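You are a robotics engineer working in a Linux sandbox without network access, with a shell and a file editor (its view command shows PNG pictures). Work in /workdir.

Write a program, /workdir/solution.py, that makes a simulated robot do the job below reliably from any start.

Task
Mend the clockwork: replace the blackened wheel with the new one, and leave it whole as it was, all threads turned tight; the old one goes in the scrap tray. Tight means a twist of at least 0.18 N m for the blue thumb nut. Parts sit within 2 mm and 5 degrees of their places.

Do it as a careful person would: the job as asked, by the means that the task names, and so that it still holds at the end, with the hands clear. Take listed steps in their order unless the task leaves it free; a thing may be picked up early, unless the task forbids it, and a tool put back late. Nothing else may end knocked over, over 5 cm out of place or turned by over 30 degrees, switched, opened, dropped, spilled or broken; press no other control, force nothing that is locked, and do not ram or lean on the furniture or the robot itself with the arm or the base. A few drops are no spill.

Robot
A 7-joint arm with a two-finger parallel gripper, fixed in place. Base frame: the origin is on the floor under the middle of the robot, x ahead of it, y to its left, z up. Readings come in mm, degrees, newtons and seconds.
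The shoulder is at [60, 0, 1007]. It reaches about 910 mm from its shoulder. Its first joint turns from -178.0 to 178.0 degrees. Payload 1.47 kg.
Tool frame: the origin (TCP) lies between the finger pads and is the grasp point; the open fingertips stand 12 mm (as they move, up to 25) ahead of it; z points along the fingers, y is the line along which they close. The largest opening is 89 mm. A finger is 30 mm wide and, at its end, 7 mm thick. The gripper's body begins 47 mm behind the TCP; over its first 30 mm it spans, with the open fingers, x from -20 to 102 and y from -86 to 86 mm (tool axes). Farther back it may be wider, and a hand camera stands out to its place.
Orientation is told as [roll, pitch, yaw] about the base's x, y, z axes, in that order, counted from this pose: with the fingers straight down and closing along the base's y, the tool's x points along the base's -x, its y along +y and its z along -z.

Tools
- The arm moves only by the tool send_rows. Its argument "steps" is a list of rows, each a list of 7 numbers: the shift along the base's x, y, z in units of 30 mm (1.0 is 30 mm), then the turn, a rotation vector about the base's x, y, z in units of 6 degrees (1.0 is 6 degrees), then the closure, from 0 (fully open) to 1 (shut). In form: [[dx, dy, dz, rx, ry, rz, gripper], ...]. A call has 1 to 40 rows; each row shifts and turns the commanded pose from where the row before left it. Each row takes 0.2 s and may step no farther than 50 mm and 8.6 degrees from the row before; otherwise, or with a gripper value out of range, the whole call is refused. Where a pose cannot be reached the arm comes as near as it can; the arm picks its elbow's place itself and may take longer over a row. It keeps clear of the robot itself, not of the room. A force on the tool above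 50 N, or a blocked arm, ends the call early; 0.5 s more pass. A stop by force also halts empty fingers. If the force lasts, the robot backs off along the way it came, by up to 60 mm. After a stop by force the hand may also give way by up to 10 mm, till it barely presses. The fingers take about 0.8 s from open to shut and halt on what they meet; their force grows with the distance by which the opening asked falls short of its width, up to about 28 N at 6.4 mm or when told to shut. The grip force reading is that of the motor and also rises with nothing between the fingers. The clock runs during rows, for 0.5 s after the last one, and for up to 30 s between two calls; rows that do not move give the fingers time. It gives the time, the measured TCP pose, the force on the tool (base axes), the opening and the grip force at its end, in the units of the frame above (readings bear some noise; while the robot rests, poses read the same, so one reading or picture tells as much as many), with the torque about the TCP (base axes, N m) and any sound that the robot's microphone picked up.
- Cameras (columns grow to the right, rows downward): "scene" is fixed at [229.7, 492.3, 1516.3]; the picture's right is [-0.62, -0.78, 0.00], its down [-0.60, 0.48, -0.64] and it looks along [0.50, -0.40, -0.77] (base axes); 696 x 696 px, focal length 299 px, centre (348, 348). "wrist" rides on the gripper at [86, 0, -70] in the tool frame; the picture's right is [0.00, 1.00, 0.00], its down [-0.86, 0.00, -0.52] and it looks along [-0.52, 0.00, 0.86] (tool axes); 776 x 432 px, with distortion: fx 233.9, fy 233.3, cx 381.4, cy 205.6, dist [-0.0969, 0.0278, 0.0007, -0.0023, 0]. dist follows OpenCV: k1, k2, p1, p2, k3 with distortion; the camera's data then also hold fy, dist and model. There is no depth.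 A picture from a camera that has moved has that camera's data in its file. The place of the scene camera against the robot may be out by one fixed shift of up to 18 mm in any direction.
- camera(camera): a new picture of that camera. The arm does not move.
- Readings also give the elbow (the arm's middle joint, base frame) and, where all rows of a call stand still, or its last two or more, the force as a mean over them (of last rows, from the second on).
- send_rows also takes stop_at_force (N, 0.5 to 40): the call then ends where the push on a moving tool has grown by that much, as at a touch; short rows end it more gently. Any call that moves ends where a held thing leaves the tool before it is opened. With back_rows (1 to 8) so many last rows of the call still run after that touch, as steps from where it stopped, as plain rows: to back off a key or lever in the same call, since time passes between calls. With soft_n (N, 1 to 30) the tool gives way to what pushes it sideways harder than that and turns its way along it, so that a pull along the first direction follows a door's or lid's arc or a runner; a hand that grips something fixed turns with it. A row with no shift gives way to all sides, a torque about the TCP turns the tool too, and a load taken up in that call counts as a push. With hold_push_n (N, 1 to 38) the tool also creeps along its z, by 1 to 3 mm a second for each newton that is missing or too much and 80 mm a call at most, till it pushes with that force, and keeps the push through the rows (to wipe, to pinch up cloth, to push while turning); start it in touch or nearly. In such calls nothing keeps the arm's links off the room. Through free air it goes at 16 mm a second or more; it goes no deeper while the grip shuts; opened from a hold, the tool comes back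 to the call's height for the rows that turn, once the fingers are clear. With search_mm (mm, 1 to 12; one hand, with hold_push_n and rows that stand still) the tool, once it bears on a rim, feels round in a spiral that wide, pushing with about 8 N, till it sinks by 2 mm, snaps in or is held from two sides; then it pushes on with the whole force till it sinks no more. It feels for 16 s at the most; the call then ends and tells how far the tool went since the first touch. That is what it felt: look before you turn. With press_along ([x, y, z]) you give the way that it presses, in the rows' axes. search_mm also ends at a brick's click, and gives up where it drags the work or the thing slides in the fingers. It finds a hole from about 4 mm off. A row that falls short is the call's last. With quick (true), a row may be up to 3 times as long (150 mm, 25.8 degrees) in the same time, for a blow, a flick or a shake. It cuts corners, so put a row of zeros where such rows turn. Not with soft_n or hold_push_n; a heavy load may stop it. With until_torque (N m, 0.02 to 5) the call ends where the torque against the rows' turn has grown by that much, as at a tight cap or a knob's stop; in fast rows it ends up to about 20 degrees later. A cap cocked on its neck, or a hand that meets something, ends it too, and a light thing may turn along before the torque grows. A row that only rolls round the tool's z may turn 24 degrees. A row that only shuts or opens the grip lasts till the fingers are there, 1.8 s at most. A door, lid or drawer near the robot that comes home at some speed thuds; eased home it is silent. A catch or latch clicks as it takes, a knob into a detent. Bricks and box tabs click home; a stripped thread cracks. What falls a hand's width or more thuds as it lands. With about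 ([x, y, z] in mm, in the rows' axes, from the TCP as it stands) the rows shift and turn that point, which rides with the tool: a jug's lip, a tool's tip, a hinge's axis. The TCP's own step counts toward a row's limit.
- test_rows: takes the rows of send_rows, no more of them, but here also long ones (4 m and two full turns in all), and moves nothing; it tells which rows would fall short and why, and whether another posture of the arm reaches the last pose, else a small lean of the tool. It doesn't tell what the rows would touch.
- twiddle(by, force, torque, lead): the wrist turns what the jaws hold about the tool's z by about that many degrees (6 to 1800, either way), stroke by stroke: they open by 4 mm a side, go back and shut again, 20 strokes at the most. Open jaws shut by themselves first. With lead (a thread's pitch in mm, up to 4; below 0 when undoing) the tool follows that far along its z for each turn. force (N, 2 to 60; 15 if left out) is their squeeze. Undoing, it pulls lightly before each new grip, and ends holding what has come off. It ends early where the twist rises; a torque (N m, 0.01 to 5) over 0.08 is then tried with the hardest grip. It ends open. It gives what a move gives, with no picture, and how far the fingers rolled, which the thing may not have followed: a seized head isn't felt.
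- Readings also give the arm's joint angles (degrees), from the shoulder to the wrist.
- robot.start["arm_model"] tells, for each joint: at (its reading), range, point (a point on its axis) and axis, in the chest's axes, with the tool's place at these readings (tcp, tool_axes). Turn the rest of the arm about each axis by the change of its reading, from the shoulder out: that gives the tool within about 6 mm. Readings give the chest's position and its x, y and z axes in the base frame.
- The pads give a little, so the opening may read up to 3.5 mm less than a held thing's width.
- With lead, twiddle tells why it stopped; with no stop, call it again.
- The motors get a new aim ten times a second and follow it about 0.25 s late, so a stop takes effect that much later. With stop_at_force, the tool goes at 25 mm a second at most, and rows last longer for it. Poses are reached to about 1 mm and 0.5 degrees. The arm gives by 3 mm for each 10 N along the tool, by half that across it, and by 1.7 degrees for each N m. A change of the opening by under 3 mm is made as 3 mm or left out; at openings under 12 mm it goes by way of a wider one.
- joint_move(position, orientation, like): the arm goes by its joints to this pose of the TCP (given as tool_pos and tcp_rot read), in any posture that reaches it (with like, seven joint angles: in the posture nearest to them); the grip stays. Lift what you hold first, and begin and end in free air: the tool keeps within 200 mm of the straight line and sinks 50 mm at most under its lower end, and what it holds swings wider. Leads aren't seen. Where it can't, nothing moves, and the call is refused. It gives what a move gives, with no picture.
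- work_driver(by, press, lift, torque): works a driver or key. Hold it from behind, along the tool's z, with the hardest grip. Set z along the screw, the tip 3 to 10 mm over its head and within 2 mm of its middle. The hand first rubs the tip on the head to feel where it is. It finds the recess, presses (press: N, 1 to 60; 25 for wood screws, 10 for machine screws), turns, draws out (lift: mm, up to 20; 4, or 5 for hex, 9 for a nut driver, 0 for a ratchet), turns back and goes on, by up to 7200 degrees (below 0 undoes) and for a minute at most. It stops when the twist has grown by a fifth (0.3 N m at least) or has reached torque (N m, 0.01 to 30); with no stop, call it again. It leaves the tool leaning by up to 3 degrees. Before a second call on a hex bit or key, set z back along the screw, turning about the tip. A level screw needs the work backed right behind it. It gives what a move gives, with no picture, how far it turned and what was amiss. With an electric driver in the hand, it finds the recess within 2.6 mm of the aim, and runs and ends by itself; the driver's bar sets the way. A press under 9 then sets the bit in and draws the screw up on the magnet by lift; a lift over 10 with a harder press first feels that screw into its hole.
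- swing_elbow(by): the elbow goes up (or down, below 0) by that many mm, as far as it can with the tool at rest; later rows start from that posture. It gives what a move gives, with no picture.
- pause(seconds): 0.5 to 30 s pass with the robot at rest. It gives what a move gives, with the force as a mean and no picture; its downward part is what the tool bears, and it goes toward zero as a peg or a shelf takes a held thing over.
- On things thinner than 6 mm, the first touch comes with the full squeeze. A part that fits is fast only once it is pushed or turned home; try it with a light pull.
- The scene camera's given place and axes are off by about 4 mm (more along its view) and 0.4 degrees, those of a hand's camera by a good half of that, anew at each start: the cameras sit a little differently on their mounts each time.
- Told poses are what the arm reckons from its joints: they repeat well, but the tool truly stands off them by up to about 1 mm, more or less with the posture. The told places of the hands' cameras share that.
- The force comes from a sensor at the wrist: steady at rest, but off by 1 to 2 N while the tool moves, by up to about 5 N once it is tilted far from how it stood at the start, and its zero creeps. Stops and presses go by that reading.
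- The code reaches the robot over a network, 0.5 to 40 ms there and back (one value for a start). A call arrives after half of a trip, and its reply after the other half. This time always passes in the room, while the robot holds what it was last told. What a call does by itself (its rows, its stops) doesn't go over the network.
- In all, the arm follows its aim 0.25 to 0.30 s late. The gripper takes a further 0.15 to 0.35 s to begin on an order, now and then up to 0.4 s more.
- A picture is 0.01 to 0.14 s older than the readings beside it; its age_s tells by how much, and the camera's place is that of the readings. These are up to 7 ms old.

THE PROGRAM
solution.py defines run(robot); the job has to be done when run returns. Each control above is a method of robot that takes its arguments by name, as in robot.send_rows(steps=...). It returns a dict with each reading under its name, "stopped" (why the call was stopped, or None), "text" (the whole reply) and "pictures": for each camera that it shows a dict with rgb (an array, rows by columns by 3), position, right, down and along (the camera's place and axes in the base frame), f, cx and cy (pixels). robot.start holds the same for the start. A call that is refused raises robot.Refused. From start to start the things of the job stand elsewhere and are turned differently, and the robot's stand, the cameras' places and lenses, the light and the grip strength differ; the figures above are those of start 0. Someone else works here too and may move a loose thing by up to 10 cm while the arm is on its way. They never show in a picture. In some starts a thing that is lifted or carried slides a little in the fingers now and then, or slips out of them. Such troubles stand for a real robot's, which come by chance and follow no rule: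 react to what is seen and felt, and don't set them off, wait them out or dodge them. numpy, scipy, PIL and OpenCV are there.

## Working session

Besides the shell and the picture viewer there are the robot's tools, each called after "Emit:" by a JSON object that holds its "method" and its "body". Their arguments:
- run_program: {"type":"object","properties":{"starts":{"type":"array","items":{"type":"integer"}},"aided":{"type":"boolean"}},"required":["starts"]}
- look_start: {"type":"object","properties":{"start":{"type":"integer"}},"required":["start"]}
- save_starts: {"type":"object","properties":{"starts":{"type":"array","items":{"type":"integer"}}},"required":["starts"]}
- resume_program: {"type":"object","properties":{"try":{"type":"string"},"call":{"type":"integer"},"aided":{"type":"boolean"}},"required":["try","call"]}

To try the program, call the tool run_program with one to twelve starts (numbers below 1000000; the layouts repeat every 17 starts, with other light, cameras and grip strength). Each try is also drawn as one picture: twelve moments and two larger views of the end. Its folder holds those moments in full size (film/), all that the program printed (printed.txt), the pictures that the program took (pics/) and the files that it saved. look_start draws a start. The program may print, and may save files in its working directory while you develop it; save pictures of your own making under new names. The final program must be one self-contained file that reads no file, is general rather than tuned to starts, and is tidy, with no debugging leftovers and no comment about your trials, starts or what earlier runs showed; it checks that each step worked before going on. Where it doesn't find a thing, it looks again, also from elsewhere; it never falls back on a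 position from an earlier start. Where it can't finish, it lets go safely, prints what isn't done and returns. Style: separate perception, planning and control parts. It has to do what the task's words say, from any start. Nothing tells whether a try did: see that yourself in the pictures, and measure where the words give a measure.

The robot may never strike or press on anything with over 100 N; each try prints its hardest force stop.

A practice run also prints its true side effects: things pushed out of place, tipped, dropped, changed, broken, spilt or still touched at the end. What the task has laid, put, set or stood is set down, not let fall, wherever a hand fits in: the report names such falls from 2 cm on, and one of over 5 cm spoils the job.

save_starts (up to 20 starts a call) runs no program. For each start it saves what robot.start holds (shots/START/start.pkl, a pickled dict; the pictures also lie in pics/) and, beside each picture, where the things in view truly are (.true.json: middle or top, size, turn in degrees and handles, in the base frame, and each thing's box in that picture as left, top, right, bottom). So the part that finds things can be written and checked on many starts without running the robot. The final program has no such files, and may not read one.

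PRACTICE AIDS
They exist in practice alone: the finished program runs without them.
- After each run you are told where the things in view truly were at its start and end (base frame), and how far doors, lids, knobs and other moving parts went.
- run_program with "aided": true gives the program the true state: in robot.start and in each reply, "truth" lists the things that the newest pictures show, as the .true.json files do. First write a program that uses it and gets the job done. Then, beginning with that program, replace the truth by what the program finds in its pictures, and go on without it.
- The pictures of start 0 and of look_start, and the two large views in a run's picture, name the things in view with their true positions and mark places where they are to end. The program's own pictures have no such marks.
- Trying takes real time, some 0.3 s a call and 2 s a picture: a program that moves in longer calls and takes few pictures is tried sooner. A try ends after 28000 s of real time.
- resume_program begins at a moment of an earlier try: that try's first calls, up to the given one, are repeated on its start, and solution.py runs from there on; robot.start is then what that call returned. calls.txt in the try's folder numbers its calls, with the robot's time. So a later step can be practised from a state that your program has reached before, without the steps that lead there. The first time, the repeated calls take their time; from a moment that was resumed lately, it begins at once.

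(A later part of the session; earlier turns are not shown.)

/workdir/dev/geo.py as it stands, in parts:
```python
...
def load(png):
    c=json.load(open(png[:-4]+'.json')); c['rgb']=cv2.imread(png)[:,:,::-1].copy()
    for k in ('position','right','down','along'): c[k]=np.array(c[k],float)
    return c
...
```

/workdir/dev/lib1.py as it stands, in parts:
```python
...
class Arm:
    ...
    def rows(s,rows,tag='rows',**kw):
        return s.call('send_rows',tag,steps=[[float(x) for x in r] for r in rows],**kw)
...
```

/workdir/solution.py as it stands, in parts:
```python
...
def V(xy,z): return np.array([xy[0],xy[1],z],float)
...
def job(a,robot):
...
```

View /workdir/dev/m0.png

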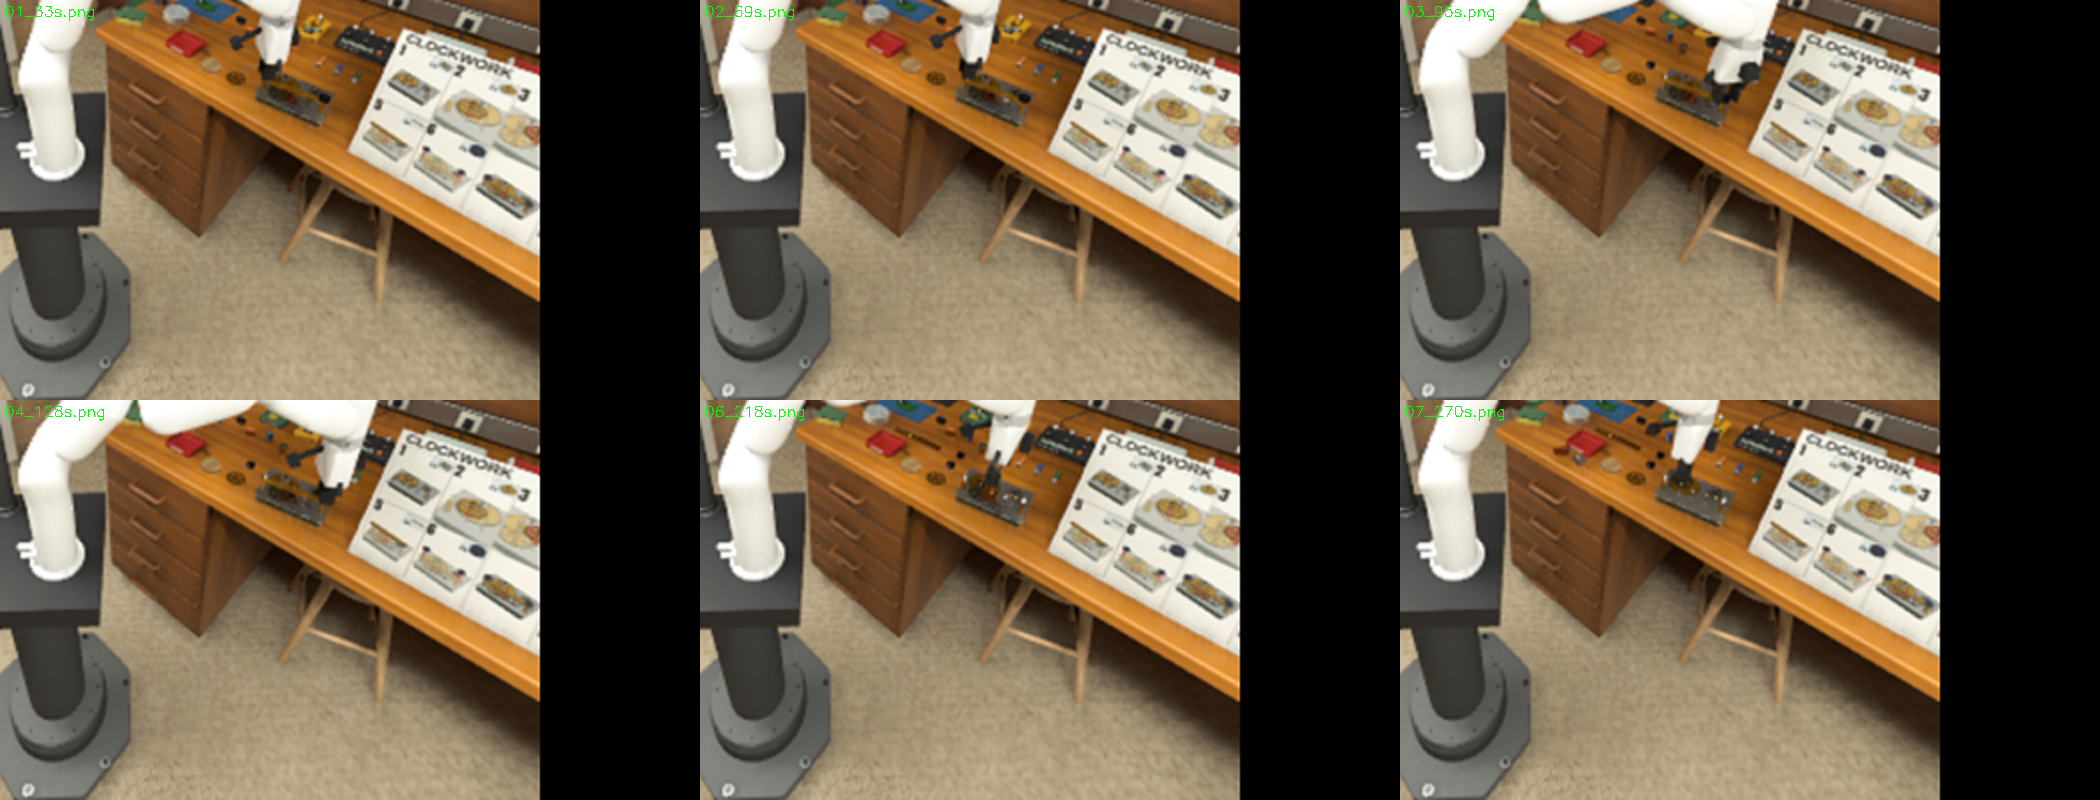

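```bash
mkdir -p /workdir/dev/src; cd /workdir; cat > dev/src/a_head.py <<'E'
"""Mend the clockwork: swap the blackened wheel for the new one and do the thumb nuts up again.

The file has five parts: the shapes of the things, perception, planning, control and the job.
Lengths are in mm and angles in degrees; a pose is a 4 x 4 matrix in the base frame.
"""
import cv2
import numpy as np
from scipy.spatial.transform import Rotation

UP = np.array([0.0, 0.0, 1.0])
FINGERS_DOWN = np.diag([-1.0, 1.0, -1.0])


def pose_of(position=(0, 0, 0), rotation=np.eye(3)):
    pose = np.eye(4)
    pose[:3, :3], pose[:3, 3] = rotation, position
    return pose


def turn(vector):
    return Rotation.from_rotvec(vector, degrees=True).as_matrix()


def flat_pose(x, y, z, yaw=0.0):
    return pose_of((x, y, z), turn(yaw * UP))


def apply(pose, points):
    return np.asarray(points) @ pose[:3, :3].T + pose[:3, 3]


def inverse(pose):
    return pose_of(-pose[:3, 3] @ pose[:3, :3], pose[:3, :3].T)


def shifted(pose, shift):
    return pose_of(pose[:3, 3] + shift, pose[:3, :3])


def heading(vector):
    return np.degrees(np.arctan2(vector[1], vector[0]))


def direction(angle):
    return turn(angle * UP)[:, 0]


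def tilt_of(pose):
    return np.degrees(np.arccos(np.clip(pose[2, 2], -1, 1)))


def wrapped(angle, period=360.0):
    return (angle + period / 2) % period - period / 2


E
cat > dev/src/b_solids.py <<'E'
# ======================================================================================
# Shapes
# ======================================================================================

SPACING = 2.5
SKIN = 0.3


def circle(x, y, z, radius):
    """Points, tangents and outward normals along a level circle."""
    count = max(10, int(2 * np.pi * radius / SPACING))
    angle = np.arange(count) * 2 * np.pi / count
    out = np.stack([np.cos(angle), np.sin(angle), np.zeros(count)], 1)
    return out * radius + [x, y, z], np.cross(UP, out), out


def segment(start, end):
    """Points and tangents along a straight edge."""
    span = np.subtract(end, start)
    count = max(2, int(np.linalg.norm(span) / SPACING))
    points = start + span * ((np.arange(count) + 0.5) / count)[:, None]
    return points, np.tile(span / np.linalg.norm(span), (count, 1))


def crossing(start, step, low, high):
    """Between which fractions of its length a line lies between two bounds."""
    step = np.where(np.abs(step) < 1e-9, 1e-9, step)
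    first, second = (low - start) / step, (high - start) / step
    return np.minimum(first, second), np.maximum(first, second)


class Cylinder:
    """An upright cylinder; `holes` are (x, y, radius). A thin one shows only its outline."""

    def __init__(self, x, y, radius, low, high, holes=(), drawn=True):
        self.centre, self.radius, self.low, self.high = np.array([x, y, 0.0]), radius, low, high
        self.holes, self.drawn = holes, drawn

    def edges(self, eye):
        found, thick = [], self.high - self.low > 6
        for z, face_seen in ((self.high, eye[2] > self.high), (self.low, eye[2] < self.low)):
            points, tangents, out = circle(*self.centre[:2], z, self.radius)
            wall_seen = np.sum((eye - points) * out, 1) > 0
            keep = (wall_seen | face_seen) if thick else (wall_seen != face_seen)
            found.append((points[keep], tangents[keep]))
            if face_seen:
                found += [circle(self.centre[0] + x, self.centre[1] + y, z, r)[:2] for x, y, r in self.holes]
        towards = (eye - self.centre) * [1, 1, 0]
        distance = np.linalg.norm(towards)
        if thick and distance > 3 * self.radius:
            for side in (-1, 1):
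                angle = heading(towards) + side * np.degrees(np.arccos(self.radius / distance))
                foot = self.centre + self.radius * direction(angle)
                found.append(segment(foot + self.low * UP, foot + self.high * UP))
        return found

    def hides(self, points, eye):
        ray = eye - points
        enter, leave = crossing(points[:, 2], ray[:, 2], self.low + SKIN, self.high - SKIN)
        enter, leave = np.maximum(enter, 0), np.minimum(leave, 1)
        offset, flat = (points - self.centre)[:, :2], ray[:, :2]
        nearest = np.clip(-np.sum(offset * flat, 1) / (np.sum(flat * flat, 1) + 1e-9), enter, leave)
        gap = np.linalg.norm(offset + nearest[:, None] * flat, axis=1)
        return (enter < leave) & (gap < self.radius - SKIN)


class Box:
    """A box between two corners; `holes` are (x, y, radius). Its level edges are drawn."""

    def __init__(self, low, high, holes=(), drawn=True):
        self.low, self.high = np.array(low, float), np.array(high, float)
        self.holes, self.drawn = holes, drawn

    def edges(self, eye):
        (x0, y0, z0), (x1, y1, z1) = self.low, self.high
        corners = np.array([[x0, y0, 0], [x1, y0, 0], [x1, y1, 0], [x0, y1, 0], [x0, y0, 0]])
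        found, thick = [], z1 - z0 > 6
        for z, face_seen in ((z1, eye[2] > z1), (z0, eye[2] < z0)):
            for start, end in zip(corners[:-1], corners[1:]):
                wall_seen = (eye - start) @ np.cross(end - start, UP) > 0
                if (wall_seen or face_seen) if thick else (wall_seen != face_seen):
                    found.append(segment(start + z * UP, end + z * UP))
            if face_seen:
                found += [circle(x, y, z, r)[:2] for x, y, r in self.holes]
        return found

    def hides(self, points, eye):
        enter, leave = crossing(points, eye - points, self.low + SKIN, self.high - SKIN)
        return np.maximum(enter.max(1), 0) < np.minimum(leave.min(1), 1)


def hidden(solids, points, eye):
    """Which points the solids hide from the eye, all in one frame."""
    return np.any([solid.hides(points, eye) for solid in solids], axis=0)


def outline(solids, pose, eye):
    """Points and tangents, in the base frame, of the edges that a thing shows to the eye."""
    eye = apply(inverse(pose), eye)
    found = [edge for solid in solids if solid.drawn for edge in solid.edges(eye)]
    points, tangents = (np.concatenate(part) for part in zip(*found))
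    keep = ~hidden(solids, points, eye)
    return apply(pose, points[keep]), tangents[keep] @ pose[:3, :3].T


E
cat > dev/m_core.py <<'E'
import pickle,glob,sys,time
exec(open('/workdir/dev/src/a_head.py').read()); exec(open('/workdir/dev/src/b_solids.py').read())
def tool_pose(pos,rpy): return pose_of(pos,Rotation.from_euler('xyz',rpy,degrees=True).as_matrix()@FINGERS_DOWN)
E
python - <<'E'
exec(open('/workdir/dev/m_core.py').read())
for n in range(17):
    s=pickle.load(open(f'/workdir/shots/{n}/start.pkl','rb')); w=s['pictures']['wrist']
    T=tool_pose(s['tool_pos'],s['tcp_rot']); C=pose_of(w['position'],np.stack([w['right'],w['down'],w['along']],1))
    M=inverse(T)@C
    print(n,M[:3,3].round(1),Rotation.from_matrix(M[:3,:3]).as_euler('zyx',degrees=True).round(2))
E
grep -n -A14 "tighten" runs/010_start8/log.txt | cut -c1-170 | head -40
```

```text
0 [ 86.   -1.1 -70.9] [ 89.91 -31.12  -0.15]
1 [ 85.6  -1.2 -71. ] [ 8.996e+01 -3.103e+01 -5.000e-02]
2 [ 86.4   0.9 -70.9] [ 9.003e+01 -3.108e+01  9.000e-02]
3 [ 85.6  -1.7 -71.2] [ 8.992e+01 -3.115e+01  1.000e-02]
4 [ 86.5   0.1 -70.5] [ 9.003e+01 -3.119e+01  7.000e-02]
5 [ 86.   -1.2 -71. ] [ 90.07 -31.08   0.1 ]
6 [ 86.9  -0.1 -71.6] [ 8.996e+01 -3.111e+01 -3.000e-02]
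7 [ 85.    0.5 -70.8] [ 9.004e+01 -3.112e+01 -1.000e-02]
8 [ 86.7   0.7 -70.9] [ 9.011e+01 -3.104e+01  9.000e-02]
9 [ 85.4  -0.9 -70.9] [ 9.002e+01 -3.123e+01  5.000e-02]
10 [ 85.1  -1.5 -70.9] [ 8.996e+01 -3.118e+01 -1.000e-02]
11 [ 85.4  -0.7 -70.7] [ 90.1  -31.12   0.11]
12 [ 85.1  -0.9 -71.1] [ 8.993e+01 -3.118e+01 -3.000e-02]
13 [ 86.9  -0.2 -71. ] [ 8.997e+01 -3.112e+01  1.000e-02]
14 [ 84.7   0.5 -70.8] [ 8.991e+01 -3.111e+01 -3.000e-02]
15 [ 85.1   1.1 -71.1] [ 8.998e+01 -3.118e+01 -5.000e-02]
16 [ 86.7   0.7 -70.9] [ 9.007e+01 -3.111e+01 -3.000e-02]
384:tighten t 506.1 [584.5, 147.2, 871.0] [-0.1, -0.4, -141.6] F [0.03, -0.15, -0.2] T [0.03, -0.02, 0.1] op 24.7 28.1  
385:tighten t 507.2 [584.5, 147.2, 870.9] [-0.1, -0.4, -144.5] F [-0.11, 0.17, -0.38] T [-0.13, -0.18, 0.08] op 24.7 28.4  
386:tighten t 508.4 [584.5, 147.1, 870.9] [-0.1, -0.4, -147.3] F [0.03, 0.18, -0.16] T [-0.04, 0.03, 0.06] op 24.7 27.3  
387:tighten t 509.5 [584.5, 147.1, 870.9] [-0.1, -0.4, -150.4] F [0.3, -0.13, -0.4] T [0.08, 0.15, 0.17] op 24.7 27.8  
388:tighten t 510.6 [584.6, 147.1, 870.9] [-0.1, -0.4, -153.3] F [0.47, -0.22, -0.49] T [-0.18, -0.03, 0.2] op 24.7 28.3  
389:tighten t 511.8 [584.7, 147.1, 870.9] [-0.1, -0.4, -156.1] F [0.49, 0.02, -0.29] T [-0.05, -0.06, 0.11] op 24.7 27.0  
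390:tighten t 512.9 [584.7, 147.1, 870.9] [-0.1, -0.4, -159.0] F [0.09, -0.03, -0.14] T [-0.14, -0.11, 0.25] op 24.7 27.5  
391-grip35 t 514.2 [584.7, 147.1, 870.9] [0.0, -0.4, -159.6] F [0.07, 0.03, -0.23] T [0.0, 0.02, 0.0] op 34.8 0.0  
392-go[584.7 147.1 905. ] t 515.0 [583.8, 146.8, 904.3] [-0.1, -0.4, -159.6] F [-0.3, 0.2, -0.9] T [-0.03, -0.02, 0.0] op 34.8 0.0  
393-snap 63 tight
394-   TRUTH blue thumb nut [584.0, 147.0, 851.0] -50.0 0 [845.0, 858.0]
395-   TRUTH blue thumb nut [629.0, 312.0, 786.0] -153.0 0 [780.0, 793.0]
396-grip36 t 515.8 [584.2, 147.1, 904.7] [0.0, -0.4, -159.6] F [0.24, 0.09, -0.37] T [-0.02, 0.06, 0.0] op 34.8 0.0  
397-go[628.5 312.8 905. ] t 519.3 [629.9, 311.8, 905.6] [-0.2, -0.1, -44.7] F [0.2, -0.1, -0.5] T [0.01, 0.03, 0.0] op 34.8 0.0  
398-go[628.5 312.8 833. ] t 520.4 [627.6, 313.1, 832.3] [0.1, 0.0, -45.4] F [0.0, 0.2, -0.3] T [-0.02, 0.0, 0.0] op 34.8 0.0  
399-snap 64 nut near
400-go[628.5 312.8 811. ] t 522.0 [628.7, 312.5, 810.7] [0.1, 0.1, -45.4] F [-0.1, 0.2, -0.6] T [-0.04, -0.01, 0.01] op 34.8 0.0  
401-fine t 522.7 [628.9, 312.4, 810.8] [0.1, 0.0, -44.9] F [-0.1, 0.3, -0.1] T [-0.06, -0.02, 0.0] op 34.8 0.0  
402-fine t 523.4 [628.8, 312.5, 811.8] [0.1, 0.0, -44.9] F [-0.1, 0.0, -0.3] T [-0.01, -0.01, 0.0] op 34.8 0.0  
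403-fine t 524.2 [628.8, 313.5, 810.5] [0.1, 0.0, -44.9] F [0.0, 0.0, -0.5] T [-0.01, 0.01, 0.0] op 34.8 0.0  
404-fine t 524.9 [627.7, 312.5, 810.6] [0.1, 0.0, -44.9] F [-0.2, 0.0, -0.5] T [-0.01, -0.03, 0.01] op 34.8 0.2  
--
484:tighten t 630.7 [698.3, 58.5, 872.8] [0.0, 0.4, -155.1] F [0.26, 0.51, -0.04] T [-0.12, -0.01, 0.16] op 24.7 27.5  
485:tighten t 631.8 [698.4, 58.5, 872.8] [0.0, 0.4, -158.3] F [0.16, 0.46, -0.11] T [-0.15, -0.14, 0.07] op 24.7 27.6  
486:tighten t 633.0 [698.4, 58.5, 872.8] [0.0, 0.4, -161.1] F [0.35, 0.08, -0.46] T [0.06, 0.08, 0.11] op 24.7 27.7  
487:tighten t 634.1 [698.5, 58.5, 872.8] [0.0, 0.4, -164.1] F [0.24, -0.2, -0.34] T [-0.1, -0.12, 0.18] op 24.7 27.6  
488:tighten t 635.2 [698.6, 58.4, 872.8] [0.0, 0.4, -167.0] F [0.03, 0.07, -0.25] T [-0.19, -0.08, 0.29] op 24.7 27.8  
489-grip35 t 636.4 [698.6, 58.4, 872.7] [0.0, 0.4, -167.5] F [-0.15, 0.33, -0.27] T [-0.07, -0.06, 0.0] op 34.8 0.0  
490-go[698.6  58.4 905. ] t 637.1 [697.9, 58.6, 904.5] [0.0, 0.3, -167.5] F [-0.2, 0.1, -1.4] T [-0.03, -0.01, 0.0] op 34.8 0.1  
491-snap 73 tight
492-   TRUTH blue thumb nut [584.0, 147.0, 851.0] -50.0 0 [845.0, 858.0]
493-   TRUTH blue thumb nut [698.0, 59.0, 851.0] -130.0 0 [845.0, 858.0]
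```

```bash
cd /workdir; cat > dev/src/d_vision.py <<'E'
# ======================================================================================
# Perception
# ======================================================================================

class View:
    """A wrist picture, with the camera's data and the hand's state when it was taken.

    `mount` is the correction to the camera's told place: a shift and a turn in its own axes.
    The array is shared by all views, so that a calibration serves the older ones too.
    """

    def __init__(self, picture, tool, opening, mount):
        self.rgb, self.tool, self.mount = picture["rgb"], tool, mount
        self.hand = hand_shape(opening)
        axes = np.stack([picture[key] for key in ("right", "down", "along")], 1)
        self.told = pose_of(picture["position"], Rotation.from_matrix(axes).as_matrix())
        self.focal = np.array([picture["f"], picture.get("fy", picture["f"])])
        self.middle = np.array([picture["cx"], picture["cy"]])
        self.distortion = [float(k) for k in picture.get("dist", [0] * 5)]
        self.fields = {}

    def camera(self, extra=np.zeros(6)):
        mount = self.mount + extra
        return self.told @ pose_of(mount[:3], turn(mount[3:]))

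    @property
    def eye(self):
        return self.camera()[:3, 3]

    def pixels(self, points, extra=np.zeros(6)):
        """Where points of the base frame appear; those behind the camera land far outside."""
        back = inverse(self.camera(extra)).astype(points.dtype)
        x, y, depth = np.moveaxis(apply(back, points), -1, 0)
        x, y = x / np.maximum(depth, 1), y / np.maximum(depth, 1)
        square = np.minimum(x * x + y * y, 6)
        k1, k2, p1, p2, k3 = self.distortion
        scale = 1 + square * (k1 + square * (k2 + square * k3))
        bent = np.stack([x * scale + 2 * p1 * x * y + p2 * (square + 2 * x * x),
                         y * scale + 2 * p2 * x * y + p1 * (square + 2 * y * y)], -1)
        return np.where(depth[..., None] > 1, bent * self.focal + self.middle, -1e3).astype(np.float32)

    def sees(self, points):
        """Which points are in the picture and not behind the hand."""
        pixels, back = self.pixels(points), inverse(self.tool)
        inside = np.all((pixels > 4) & (pixels < np.array(self.rgb.shape[1::-1]) - 5), axis=1)
        return inside & ~hidden(self.hand, apply(back, points), apply(back, self.eye))

    def gradients(self, blur):
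        image = cv2.GaussianBlur(self.rgb.astype(np.float32), (0, 0), blur)
        return [cv2.Sobel(image, cv2.CV_32F, *order, scale=1 / 8) for order in ((1, 0), (0, 1))]

    def slopes(self):
        """The three colours' gradients along the columns and along the rows."""
        if "slopes" not in self.fields:
            self.fields["slopes"] = self.gradients(0.7)
        return self.fields["slopes"]

    def grain(self, spread):
        """The direction of edges as a doubled angle, its length near 1 on any clear edge."""
        if spread not in self.fields:
            across, down = self.gradients(1.0)
            xx, yy, xy = (np.sum(a * b, 2) for a, b in ((across, across), (down, down), (across, down)))
            light = cv2.GaussianBlur(self.rgb.max(2).astype(np.float32), (0, 0), 3)
            floor = (1.5 + light / 50) ** 2
            field = np.dstack([xx - yy, 2 * xy]) / (xx + yy + floor)[..., None]
            self.fields[spread] = cv2.GaussianBlur(field, (0, 0), spread)
        return self.fields[spread]

    def edges(self, solids, pose, others=()):
        """The visible edge points of a thing, their pixels and their normals in the picture."""
        points, tangents = outline(solids, pose, self.eye)
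        keep = self.sees(points)
        for other_solids, other_pose in others:
            back = inverse(other_pose)
            keep &= ~hidden(other_solids, apply(back, points), apply(back, self.eye))
        points, tangents = points[keep], tangents[keep]
        pixels = self.pixels(points)
        along = self.pixels(points + tangents) - pixels
        along /= np.linalg.norm(along, axis=1, keepdims=True) + 1e-9
        return points, pixels, np.stack([-along[:, 1], along[:, 0]], 1)


def sample(image, pixels):
    """Image values at pixels that are given as rows x columns x 2."""
    return cv2.remap(image, np.ascontiguousarray(pixels, np.float32), None, cv2.INTER_LINEAR)


def edge_offsets(view, pixels, normals, reach):
    """How far along its normal the best edge lies from each pixel, and how clear that edge is."""
    steps = np.arange(-reach - 0.5, reach + 0.75, 0.5)
    line = pixels[:, None] + steps[None, :, None] * normals[:, None]
    along = normals[:, None, ::-1] * [1, -1]
    across, down = view.slopes()
    slope = sum(sample(across, line + side * along) * normals[:, None, :1]
                + sample(down, line + side * along) * normals[:, None, 1:]
                for side in (-2, -1, 0, 1, 2)) / 5
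    strength = np.linalg.norm(slope, axis=2)
    before, here, after = strength[:, :-2], strength[:, 1:-1], strength[:, 2:]
    merit = np.where((here >= before) & (here > after), here, 0) * np.exp(-(steps[1:-1] / reach) ** 2)
    best = np.arange(len(pixels)), merit.argmax(1)
    bend = np.minimum(before[best] - 2 * here[best] + after[best], -1e-6)
    offsets = steps[1:-1][best[1]] + 0.25 * np.clip((before[best] - after[best]) / bend, -1, 1)
    return offsets, (merit[best] > 0) * here[best] ** 2 / (here[best] ** 2 + 16)


def nudged(pose, change):
    """A pose shifted and turned along its own axes."""
    return pose @ pose_of(change[:3], turn(change[3:]))


def fit(solids, pose, views, freedom, reaches=(5, 4, 3, 2, 2, 2), mount_freedom=None, others=()):
    """Moves a thing's pose until its edges lie on those of the pictures.

    `freedom` is the spread allowed along and about the thing's own axes (0 holds it fast).
    With `mount_freedom` the camera's mount is corrected as well.
    """
    spread = np.concatenate([freedom, np.zeros(6) if mount_freedom is None else mount_freedom])
    free = np.flatnonzero(spread)
    start, change = pose, np.zeros(6)
    for reach in reaches:
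        slopes, misses, weights = [], [], []
        for view in views:
            points, pixels, normals = view.edges(solids, pose, others)
            if len(points) < 5:
                continue
            own = apply(inverse(pose), points)
            moves = [view.pixels(apply(nudged(start, change + step[:6]), own), step[6:]) - pixels
                     for step in 0.2 * np.eye(12)[free]]
            offsets, clarity = edge_offsets(view, pixels, normals, reach)
            slopes.append(np.stack([np.sum(move * normals, 1) / 0.2 for move in moves], 1))
            misses.append(offsets)
            weights.append(clarity)
        if not slopes:
            break
        slopes, misses, weights = (np.concatenate(part) for part in (slopes, misses, weights))
        so_far = np.concatenate([change, views[0].mount])[free]
        stiffness, step = np.diag(spread[free] ** -2.0), np.zeros(len(free))
        for _ in range(6):
            trust = weights / (1 + ((misses - slopes @ step) / (0.3 * reach)) ** 2) ** 2
            step = np.linalg.solve(slopes.T @ (trust[:, None] * slopes) + stiffness,
                                   slopes.T @ (trust * misses) - stiffness @ so_far)
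        update = np.zeros(12)
        update[free] = step
        change += update[:6]
        views[0].mount += update[6:]
        pose = nudged(start, change)
    return pose


def match(solids, pose, views, others=()):
    """How well the pictures bear out a pose: near 0 for chance, near 1 if all edges are there."""
    votes = [np.zeros(10)]
    for view in views:
        points, pixels, normals = view.edges(solids, pose, others)
        if len(points):
            votes.append(np.sum(sample(view.grain(0.6), pixels[None])[0] * doubled(normals), 1))
    return float(np.concatenate(votes).mean())


def doubled(normals):
    return np.stack([normals[:, 0] ** 2 - normals[:, 1] ** 2, 2 * normals[:, 0] * normals[:, 1]], 1)


E
cat > dev/src/c_things.py <<'E'
BENCH = 780.0


def hand_shape(opening):
    tip = 25.0
    solids = [Box((-25, -45, -150), (22, 45, -45))]
    for side in (-1, 1):
        for half_width, thickness, back, front in ((8, 7, -10, tip), (15, 16, -50, 10)):
            near, far = sorted((side * opening / 2, side * (opening / 2 + thickness)))
            solids.append(Box((-half_width, near, back), (half_width, far, front)))
    return solids

E
cat > dev/m_core.py <<'E'
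import pickle,glob,sys,time,json,os
for _f in ('a_head','b_solids','c_things','d_vision','e_search','f_plan'):
    if os.path.exists(f'/workdir/dev/src/{_f}.py'): exec(compile(open(f'/workdir/dev/src/{_f}.py').read(),_f,'exec'))
def tool_pose(pos,rpy): return pose_of(pos,Rotation.from_euler('xyz',rpy,degrees=True).as_matrix()@FINGERS_DOWN)
def loadv(f,mount):
    v=pickle.load(open(f,'rb')); w=View(v['pictures']['wrist'],tool_pose(*v['pose'][:2]),v['pose'][2],mount); w.truth=v.get('truth',[]); w.tag=v.get('tag',''); w.name=f.split('runs/')[-1].replace('_start','/s').replace('.pkl',''); w.opening=v['pose'][2]; return w
def tr(v,name): return [t for t in v.truth if name in t['name']]
def overlay(v,items,centre=None,half=60,sc=4,label=None):
    im=cv2.resize(v.rgb[:,:,::-1],None,fx=sc,fy=sc,interpolation=cv2.INTER_CUBIC)
    for k,(solids,pose) in enumerate(items):
        P,px,n=v.edges(solids,pose)
        for p in px: cv2.circle(im,tuple(np.round((p+0.5)*sc-0.5).astype(int).tolist()),1,[(0,255,0),(255,0,255),(255,255,0)][k%3],-1)
    if centre is not None:
        c=v.pixels(np.array([centre],float))[0] if len(centre)==3 else np.array(centre)
        im=cv2.getRectSubPix(im,(2*half*sc,2*half*sc),(float(round(c[0]*sc))-0.5,float(round(c[1]*sc))-0.5))
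    cv2.putText(im,label or (v.name+' '+v.tag),(4,14),0,0.45,(0,255,0),1)
    return im
def ortho(v,pose,xr,yr,z,res):
    X,Y=np.meshgrid(np.arange(xr[0],xr[1],res)+res/2,np.arange(yr[1],yr[0],-res)-res/2)
    P=apply(pose,np.dstack([X,Y,np.full(X.shape,float(z))]))
    return cv2.remap(v.rgb[:,:,::-1].copy(),v.pixels(P),None,cv2.INTER_CUBIC)
def mont(ims,cols,out='/workdir/dev/m0.png'):
    ims=list(ims)
    while len(ims)%cols: ims.append(np.zeros_like(ims[0]))
    cv2.imwrite(out,np.vstack([np.hstack(ims[i:i+cols]) for i in range(0,len(ims),cols)]))
def clock_truth(v):
    t=tr(v,'clockwork plate')[0]; c=np.array(t['centre'],float); c[:2]-=30*direction(t['yaw']+90)[:2]
    return flat_pose(c[0],c[1],780,t['yaw'])
E
cat > dev/t2.py <<'E'
exec(open('/workdir/dev/m_core.py').read())
S=[Box((-86,-34,23),(86,94,26)),Box((-84,-8,57),(84,8,65),holes=[(x,0,2.3) for x in(-32,0,32)])]+[Cylinder(x,0,12.7,65,78,holes=[(0,0,3)]) for x in(-72,72)]
ims=[]
for s in (0,2,3,6,9,13):
    m=np.zeros(6); V=[loadv(f'/workdir/runs/009_start{s}/v00{i}.pkl',m) for i in (2,3,4,5)]
    p0=clock_truth(V[0]); t=time.time()
    p=fit(S,p0,V,[5,5,0,0,0,3],reaches=(6,5,4,3,2,2,2),mount_freedom=[3,3,3,.4,.4,.4])
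    print(s,(p[:3,3]-p0[:3,3]).round(2),round(heading(p[:,0])-heading(p0[:,0]),2),m.round(2),round(match(S,p,V),2),round(time.time()-t,2))
    if s in(0,3): ims+=[overlay(v,[(S,p)],apply(p,[0,30,40]),130,3) for v in V[1:3]]
mont(ims,2)
E
python dev/t2.py
```

```text
0 [-0.57 -0.61  0.  ] 0.24 [ 0.62 -1.72 -4.09 -0.38  0.   -0.  ] 0.75 0.52
2 [-1.23  0.7   0.  ] -0.08 [-0.4  -0.23 -2.22  0.22  0.01 -0.03] 0.76 0.39
3 [ 0.11 -1.81  0.  ] 0.12 [ 1.24 -0.83 -2.33 -0.08 -0.22 -0.16] 0.77 0.35
6 [-0.95  0.74  0.  ] -0.15 [-0.8   1.54 -2.34  0.15 -0.16 -0.02] 0.75 0.34
9 [-0.61 -0.17  0.  ] -0.11 [-0.74  0.42  3.02  0.06 -0.26 -0.13] 0.78 0.37
13 [-0.89  0.14  0.  ] 0.24 [-0.84 -2.66 -0.61 -0.51  0.25  0.16] 0.74 0.36
```

View /workdir/dev/m0.png

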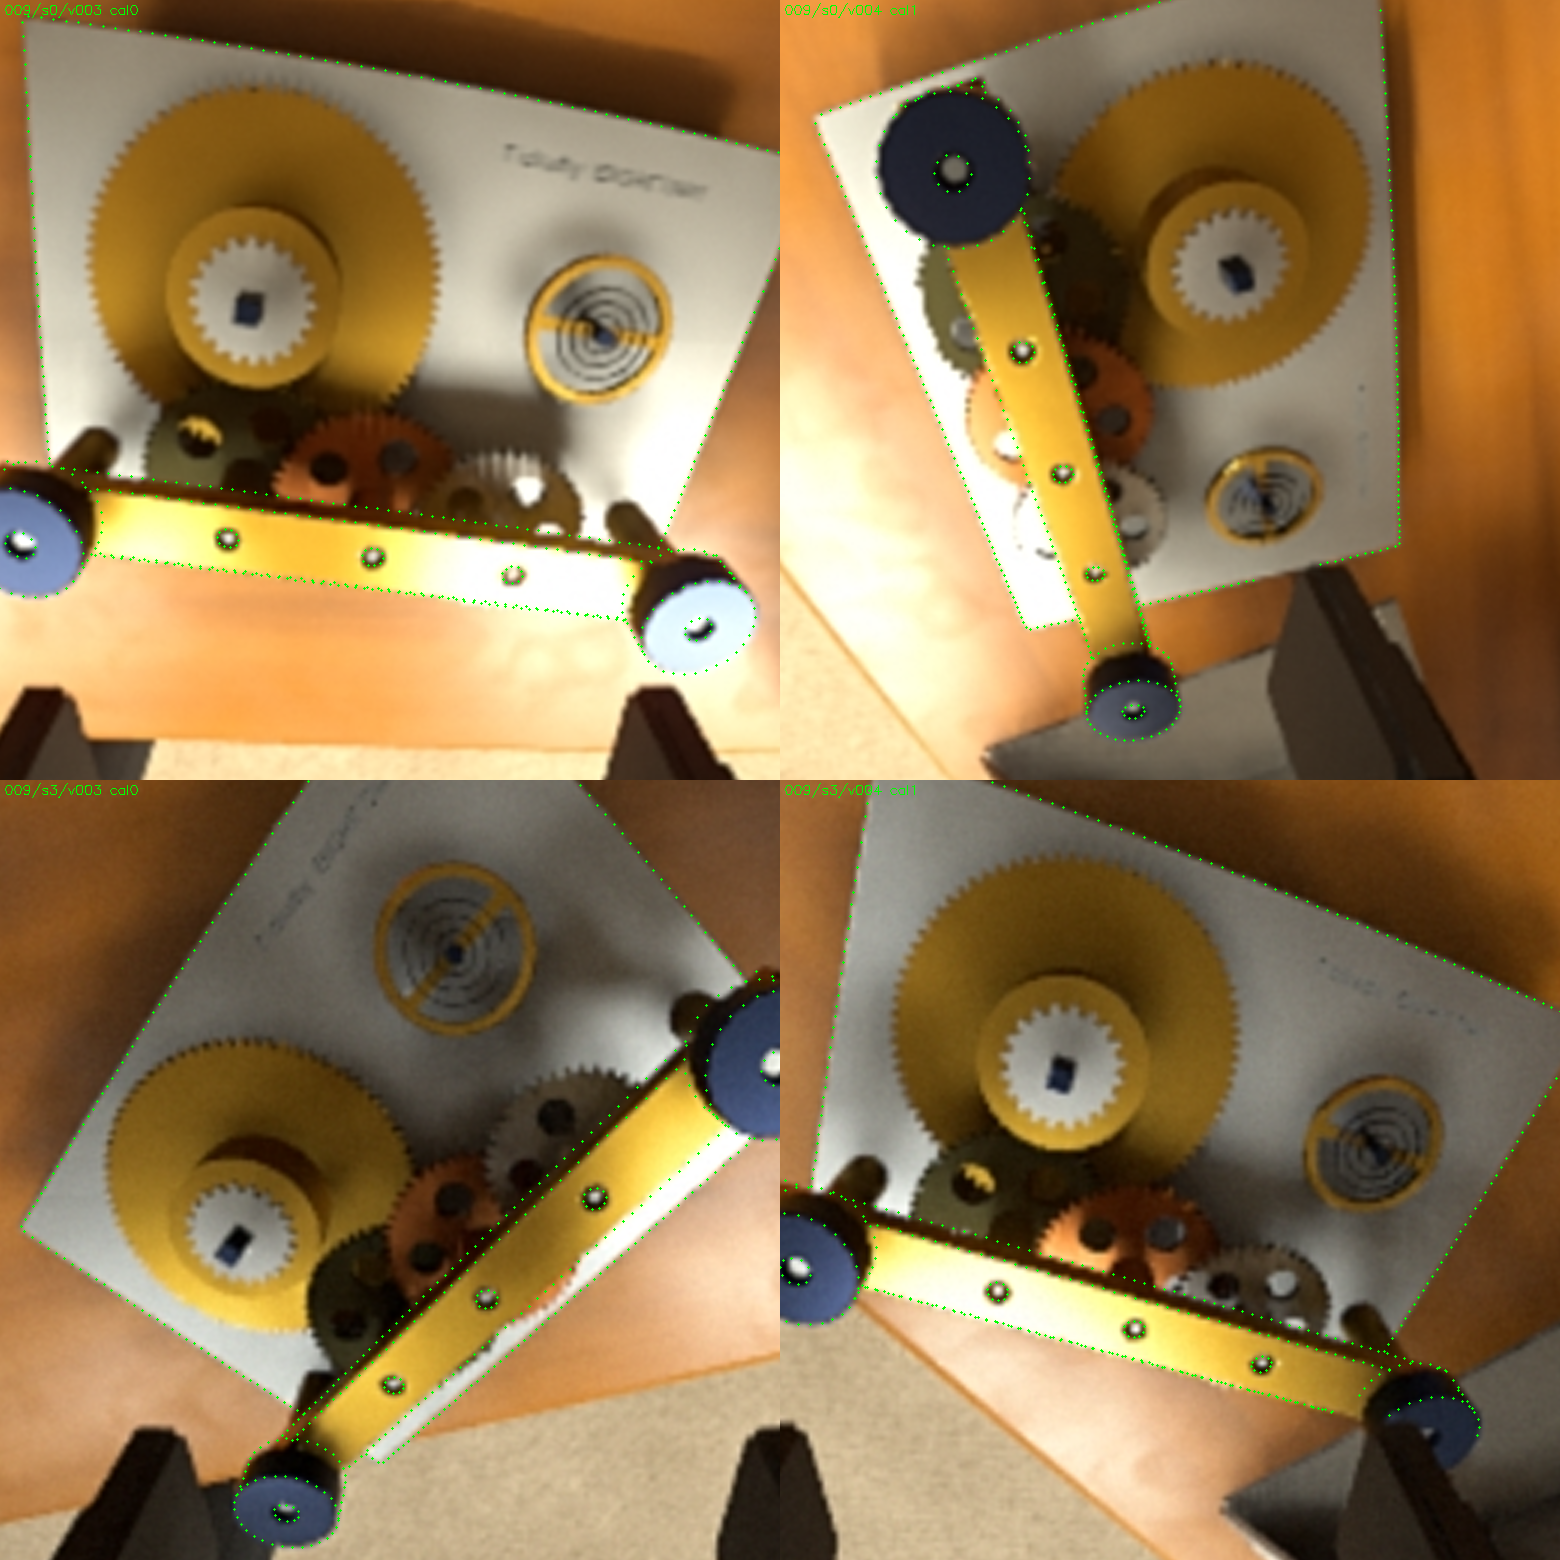

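```bash
cd /workdir; cat > dev/t3.py <<'E'
exec(open('/workdir/dev/m_core.py').read())
S=[Box((-86,-34,23),(86,94,26))]
m=np.zeros(6); V=[loadv(f'/workdir/runs/010_start8/v{i:03d}.pkl',m) for i in (13,14,15,31,32,33)]
p0=clock_truth(V[0]); p=fit(S,p0,V,[5,5,0,0,0,3],reaches=(6,5,4,3,2,2,2),mount_freedom=[3,3,3,.4,.4,.4]); print(p[:3,3],m)
ims=[]
for v,z in ((V[1],35),(V[2],35),(V[4],30),(V[5],30)):
    im=ortho(v,p,(-100,100),(-50,110),z,0.25)
    for x in range(-100,100,20): cv2.line(im,((x+100)*4,0),((x+100)*4,12),(0,255,0)); cv2.putText(im,str(x),((x+100)*4,24),0,0.4,(0,255,0))
    for y in range(-40,110,20): cv2.line(im,(0,(110-y)*4),(12,(110-y)*4),(0,255,0)); cv2.putText(im,str(y),(14,(110-y)*4),0,0.4,(0,255,0))
    print(apply(inverse(p),v.eye).round(0))
    ims.append(im)
mont(ims,2)
E
python dev/t3.py
```

```text
[639.510224   103.01641699 780.        ] [-0.50542865 -0.45941425  2.38050557 -0.03480002  0.02312128  0.05843386]
[-58.  63. 190.]
[ 18.  84. 188.]
[-58.  63. 179.]
[ 18.  84. 179.]
```

View /workdir/dev/m0.png

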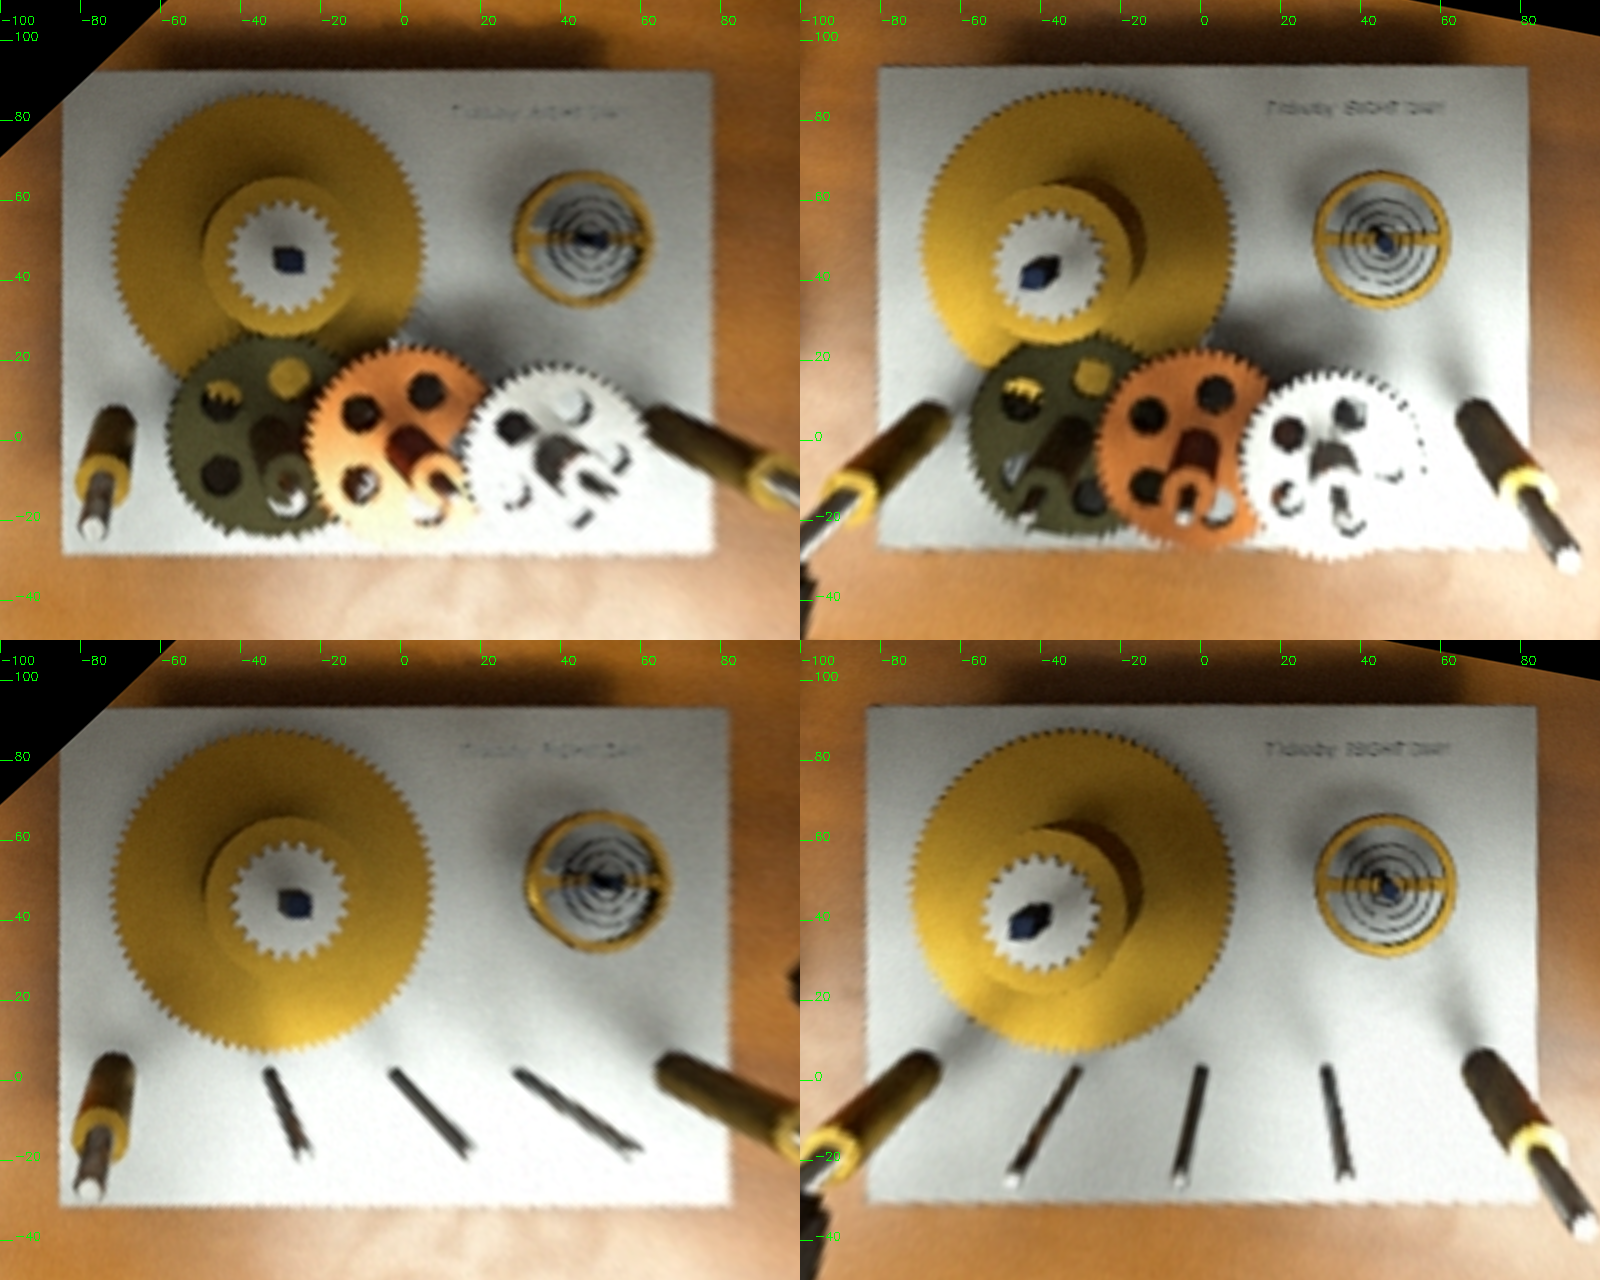

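```bash
cd /workdir; cat > dev/shapefit.py <<'E'
exec(open('/workdir/dev/m_core.py').read())
from scipy.spatial import cKDTree
def joint(groups,theta,sig,reaches=(4,3,3,2,2,2,1.5,1.5),mounts=()):
    """groups: dict(make=fn(theta)->solids, pose, views, free(6), others)"""
    keys=[k for k in theta if sig.get(k,0)>0]; th0=dict(theta)
    mid={id(m):i for i,m in enumerate(mounts)}
    N=len(keys)+6*len(groups)+6*len(mounts)
    for reach in reaches:
        rows=[];D=[];W=[]
        for gi,g in enumerate(groups):
            S=g['make'](theta)
            alts={k:g['make']({**theta,k:theta[k]+0.02}) for k in keys if k in g['keys']}
            for v in g['views']:
                P,px,n=v.edges(S,g['pose'],g.get('others',()))
                if len(P)<5: continue
                J=np.zeros((len(P),N))
                for ki,k in enumerate(keys):
                    if k not in alts: continue
                    Q,_=outline(alts[k],g['pose'],v.eye); d,i=cKDTree(Q).query(P); dp=np.where(d[:,None]<0.05,Q[i]-P,0)*10
                    J[:,ki]=np.sum((v.pixels(P+dp)-px)*n,1)/0.2
                own=apply(inverse(g['pose']),P)
                for j in range(6):
                    e=np.eye(6)[j]*0.2
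                    if g['free'][j]: J[:,len(keys)+6*gi+j]=np.sum((v.pixels(apply(nudged(g['pose'],e),own))-px)*n,1)/0.2
                    if id(v.mount) in mid: J[:,len(keys)+6*len(groups)+6*mid[id(v.mount)]+j]=np.sum((v.pixels(P,e)-px)*n,1)/0.2
                d,w=edge_offsets(v,px,n,reach); rows.append(J.astype(np.float32));D.append(d);W.append(w)
        J=np.concatenate(rows);d=np.concatenate(D);w=np.concatenate(W)
        s=np.concatenate([[sig[k] for k in keys]]+[np.where(np.array(g['free'])>0,g['free'],1) for g in groups]+[[3,3,3,.3,.3,.3]]*len(mounts))
        cur=np.concatenate([[theta[k]-th0[k] for k in keys],np.zeros(6*len(groups))]+list(mounts))
        x=np.zeros(N)
        for _ in range(5):
            t=(w/(1+((d-J@x)/(0.3*reach))**2)**2).astype(np.float32)
            H=J.T@(t[:,None]*J)+np.diag(s**-2.); x=np.linalg.solve(H,J.T@(t*d)-cur/s**2)
        for ki,k in enumerate(keys): theta[k]+=x[ki]
        for gi,g in enumerate(groups): g['pose']=nudged(g['pose'],x[len(keys)+6*gi:][:6])
        for mi,m in enumerate(mounts): m+=x[len(keys)+6*len(groups)+6*mi:][:6]
    sd=np.sqrt(np.diag(np.linalg.inv(H)))*0.5
    print({k:(round(float(theta[k]),2),round(float(sd[i]),2)) for i,k in enumerate(keys)})
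    print('resid',np.median(np.abs(d)))
E
cat > dev/t4.py <<'E'
exec(open('/workdir/dev/shapefit.py').read())
th=dict(px0=-86,px1=86,py0=-34,py1=94,pz0=23,pz1=26,bx=-32,by=47.5,br=39.5,bz0=27,bz1=30,dr=18,dz=50,rr=13,rz=54,ax=46,ay=50,ar=17,az=36,pr=5.5,pz=57,sr=3,sz=75,ir=1.5,iz=64,
  bl=84,bw=8,b0=57,b1=65,hr=2.3,nr=12.7,n0=65,n1=78,nh=3,Hr=4)
def frame(t): return [Box((t['px0'],t['py0'],t['pz0']),(t['px1'],t['py1'],t['pz1'])),Cylinder(t['bx'],t['by'],t['br'],t['bz0'],t['bz1']),Cylinder(t['bx'],t['by'],t['dr'],t['bz1'],t['dz']),Cylinder(t['bx'],t['by'],t['rr'],t['dz'],t['rz']),Cylinder(t['ax'],t['ay'],t['ar'],t['az']-2,t['az'])]+[Cylinder(x,0,t['pr'],26,t['pz']) for x in(-72,72)]
def studs(t): return [Cylinder(x,0,t['sr'],t['pz'],t['sz']) for x in(-72,72)]
def wheels(t): return [Cylinder(x,0,r,26,z,drawn=False) for x,r,z in((-32,26,37),(0,24,42),(32,21,47))]
def bridge(t,big=()): return [Box((-t['bl'],-t['bw'],t['b0']),(t['bl'],t['bw'],t['b1']),holes=[(x,0,t['hr']) for x in(-32,0,32)]+[(x,0,t['Hr']) for x in big])]
whole=lambda t: frame(t)+wheels(t)+bridge(t)+[Cylinder(x,0,t['nr'],t['n0'],t['n1'],holes=[(0,0,t['nh'])]) for x in(-72,72)]
opened=lambda t: frame(t)+studs(t)+wheels(t)
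bare=lambda t: frame(t)+studs(t)+[Cylinder(x,0,t['ir'],26,t['iz']) for x in(-32,0,32)]
G=[];M=[];names=[]
for s in (0,2,3,6,9,13):
    m=np.zeros(6); V=[loadv(f'/workdir/runs/009_start{s}/v00{i}.pkl',m) for i in (2,3,4,5)]
    p=fit(whole(th),clock_truth(V[0]),V,[5,5,0,0,0,3],reaches=(6,5,4,3,2),mount_freedom=[3,3,3,.4,.4,.4]); M.append(m); names.append(f'009_{s}')
    G.append(dict(make=whole,pose=p,views=V,free=[5,5,0,0,0,3],keys=th))
for s in (0,4,6,8):
    m=np.zeros(6); V=[loadv(f'/workdir/runs/010_start{s}/v{i:03d}.pkl',m) for i in (13,14,15,31,32,33)]
    p=fit(opened(th),clock_truth(V[0]),V,[5,5,0,0,0,3],reaches=(6,5,4,3,2),mount_freedom=[3,3,3,.4,.4,.4]); M.append(m); names.append(f'010_{s}')
    G.append(dict(make=opened,pose=p,views=V[:3],free=[5,5,0,0,0,3],keys=th)); G.append(dict(make=bare,pose=p,views=V[3:],free=[5,5,0,0,0,3],keys=th))
sig={k:2 for k in th}; sig['pz1']=0; sig['Hr']=0
joint(G,th,sig,mounts=M)
for n,m in zip(names,M): print(n,m.round(2))
for g in G:
    p0=clock_truth(g['views'][0]); print((g['pose'][:3,3]-p0[:3,3]).round(1)[:2],end='')
pickle.dump(dict(zip(names,M)),open('/workdir/dev/mounts.pkl','wb'))
mont([overlay(g['views'][i],[(g['make'](th),g['pose'])],apply(g['pose'],[0,30,40]),130,3) for g,i in((G[0],2),(G[3],3),(G[-2],0),(G[-1],2))],2)
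E
time python dev/t4.py
```

```text
{'px0': (-85.66, 0.02), 'px1': (85.49, 0.03), 'py0': (-33.79, 0.02), 'py1': (93.52, 0.02), 'pz0': (23.07, 0.13), 'bx': (-32.03, 0.01), 'by': (47.18, 0.01), 'br': (40.05, 0.02), 'bz0': (27.12, 0.14), 'bz1': (29.26, 0.04), 'dr': (17.9, 0.01), 'dz': (48.23, 0.05), 'rr': (11.49, 0.02), 'rz': (51.14, 0.08), 'ax': (44.98, 0.03), 'ay': (49.95, 0.02), 'ar': (17.07, 0.01), 'az': (35.61, 0.05), 'pr': (5.7, 0.01), 'pz': (57.14, 0.06), 'sr': (2.69, 0.02), 'sz': (74.79, 0.07), 'ir': (1.65, 0.01), 'iz': (62.25, 0.12), 'bl': (83.62, 0.05), 'bw': (7.91, 0.01), 'b0': (57.28, 0.07), 'b1': (64.73, 0.04), 'hr': (2.84, 0.02), 'nr': (12.44, 0.01), 'n0': (67.65, 0.07), 'n1': (77.66, 0.04), 'nh': (3.27, 0.03)}
resid 0.29465222358703613
009_0 [ 0.49 -1.7  -3.12 -0.36  0.03  0.  ]
009_2 [-0.36 -0.45 -1.36  0.2  -0.02 -0.02]
009_3 [ 1.41 -0.73 -1.45 -0.03 -0.3  -0.2 ]
009_6 [-1.21  1.2  -1.37  0.09 -0.08  0.  ]
009_9 [-0.93  0.57  4.04  0.13 -0.21 -0.12]
009_13 [-1.21 -2.84  0.06 -0.53  0.32  0.2 ]
010_0 [ 0.38 -1.35 -3.02 -0.22  0.01  0.07]
010_4 [-1.22  1.34 -0.83  0.14 -0.06 -0.03]
010_6 [-1.22  1.53 -1.32  0.18 -0.04 -0.04]
010_8 [-0.68 -0.9   3.25 -0.12  0.08  0.1 ]
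[-0.6 -0.7][-1.4  0.7][ 0.1 -1.8][-1.1  0.7][-0.5 -0.1][-1.1  0.1][-0.8 -0.8][-0.6 -0.8][-1.1 -0.5][-1.  -0.5][-0.5  0.4][-0.5  0.5][-0.9 -0.3][-0.9 -0.4]
real	1m22.319s
user	1m23.141s
sys	0m1.907s
```

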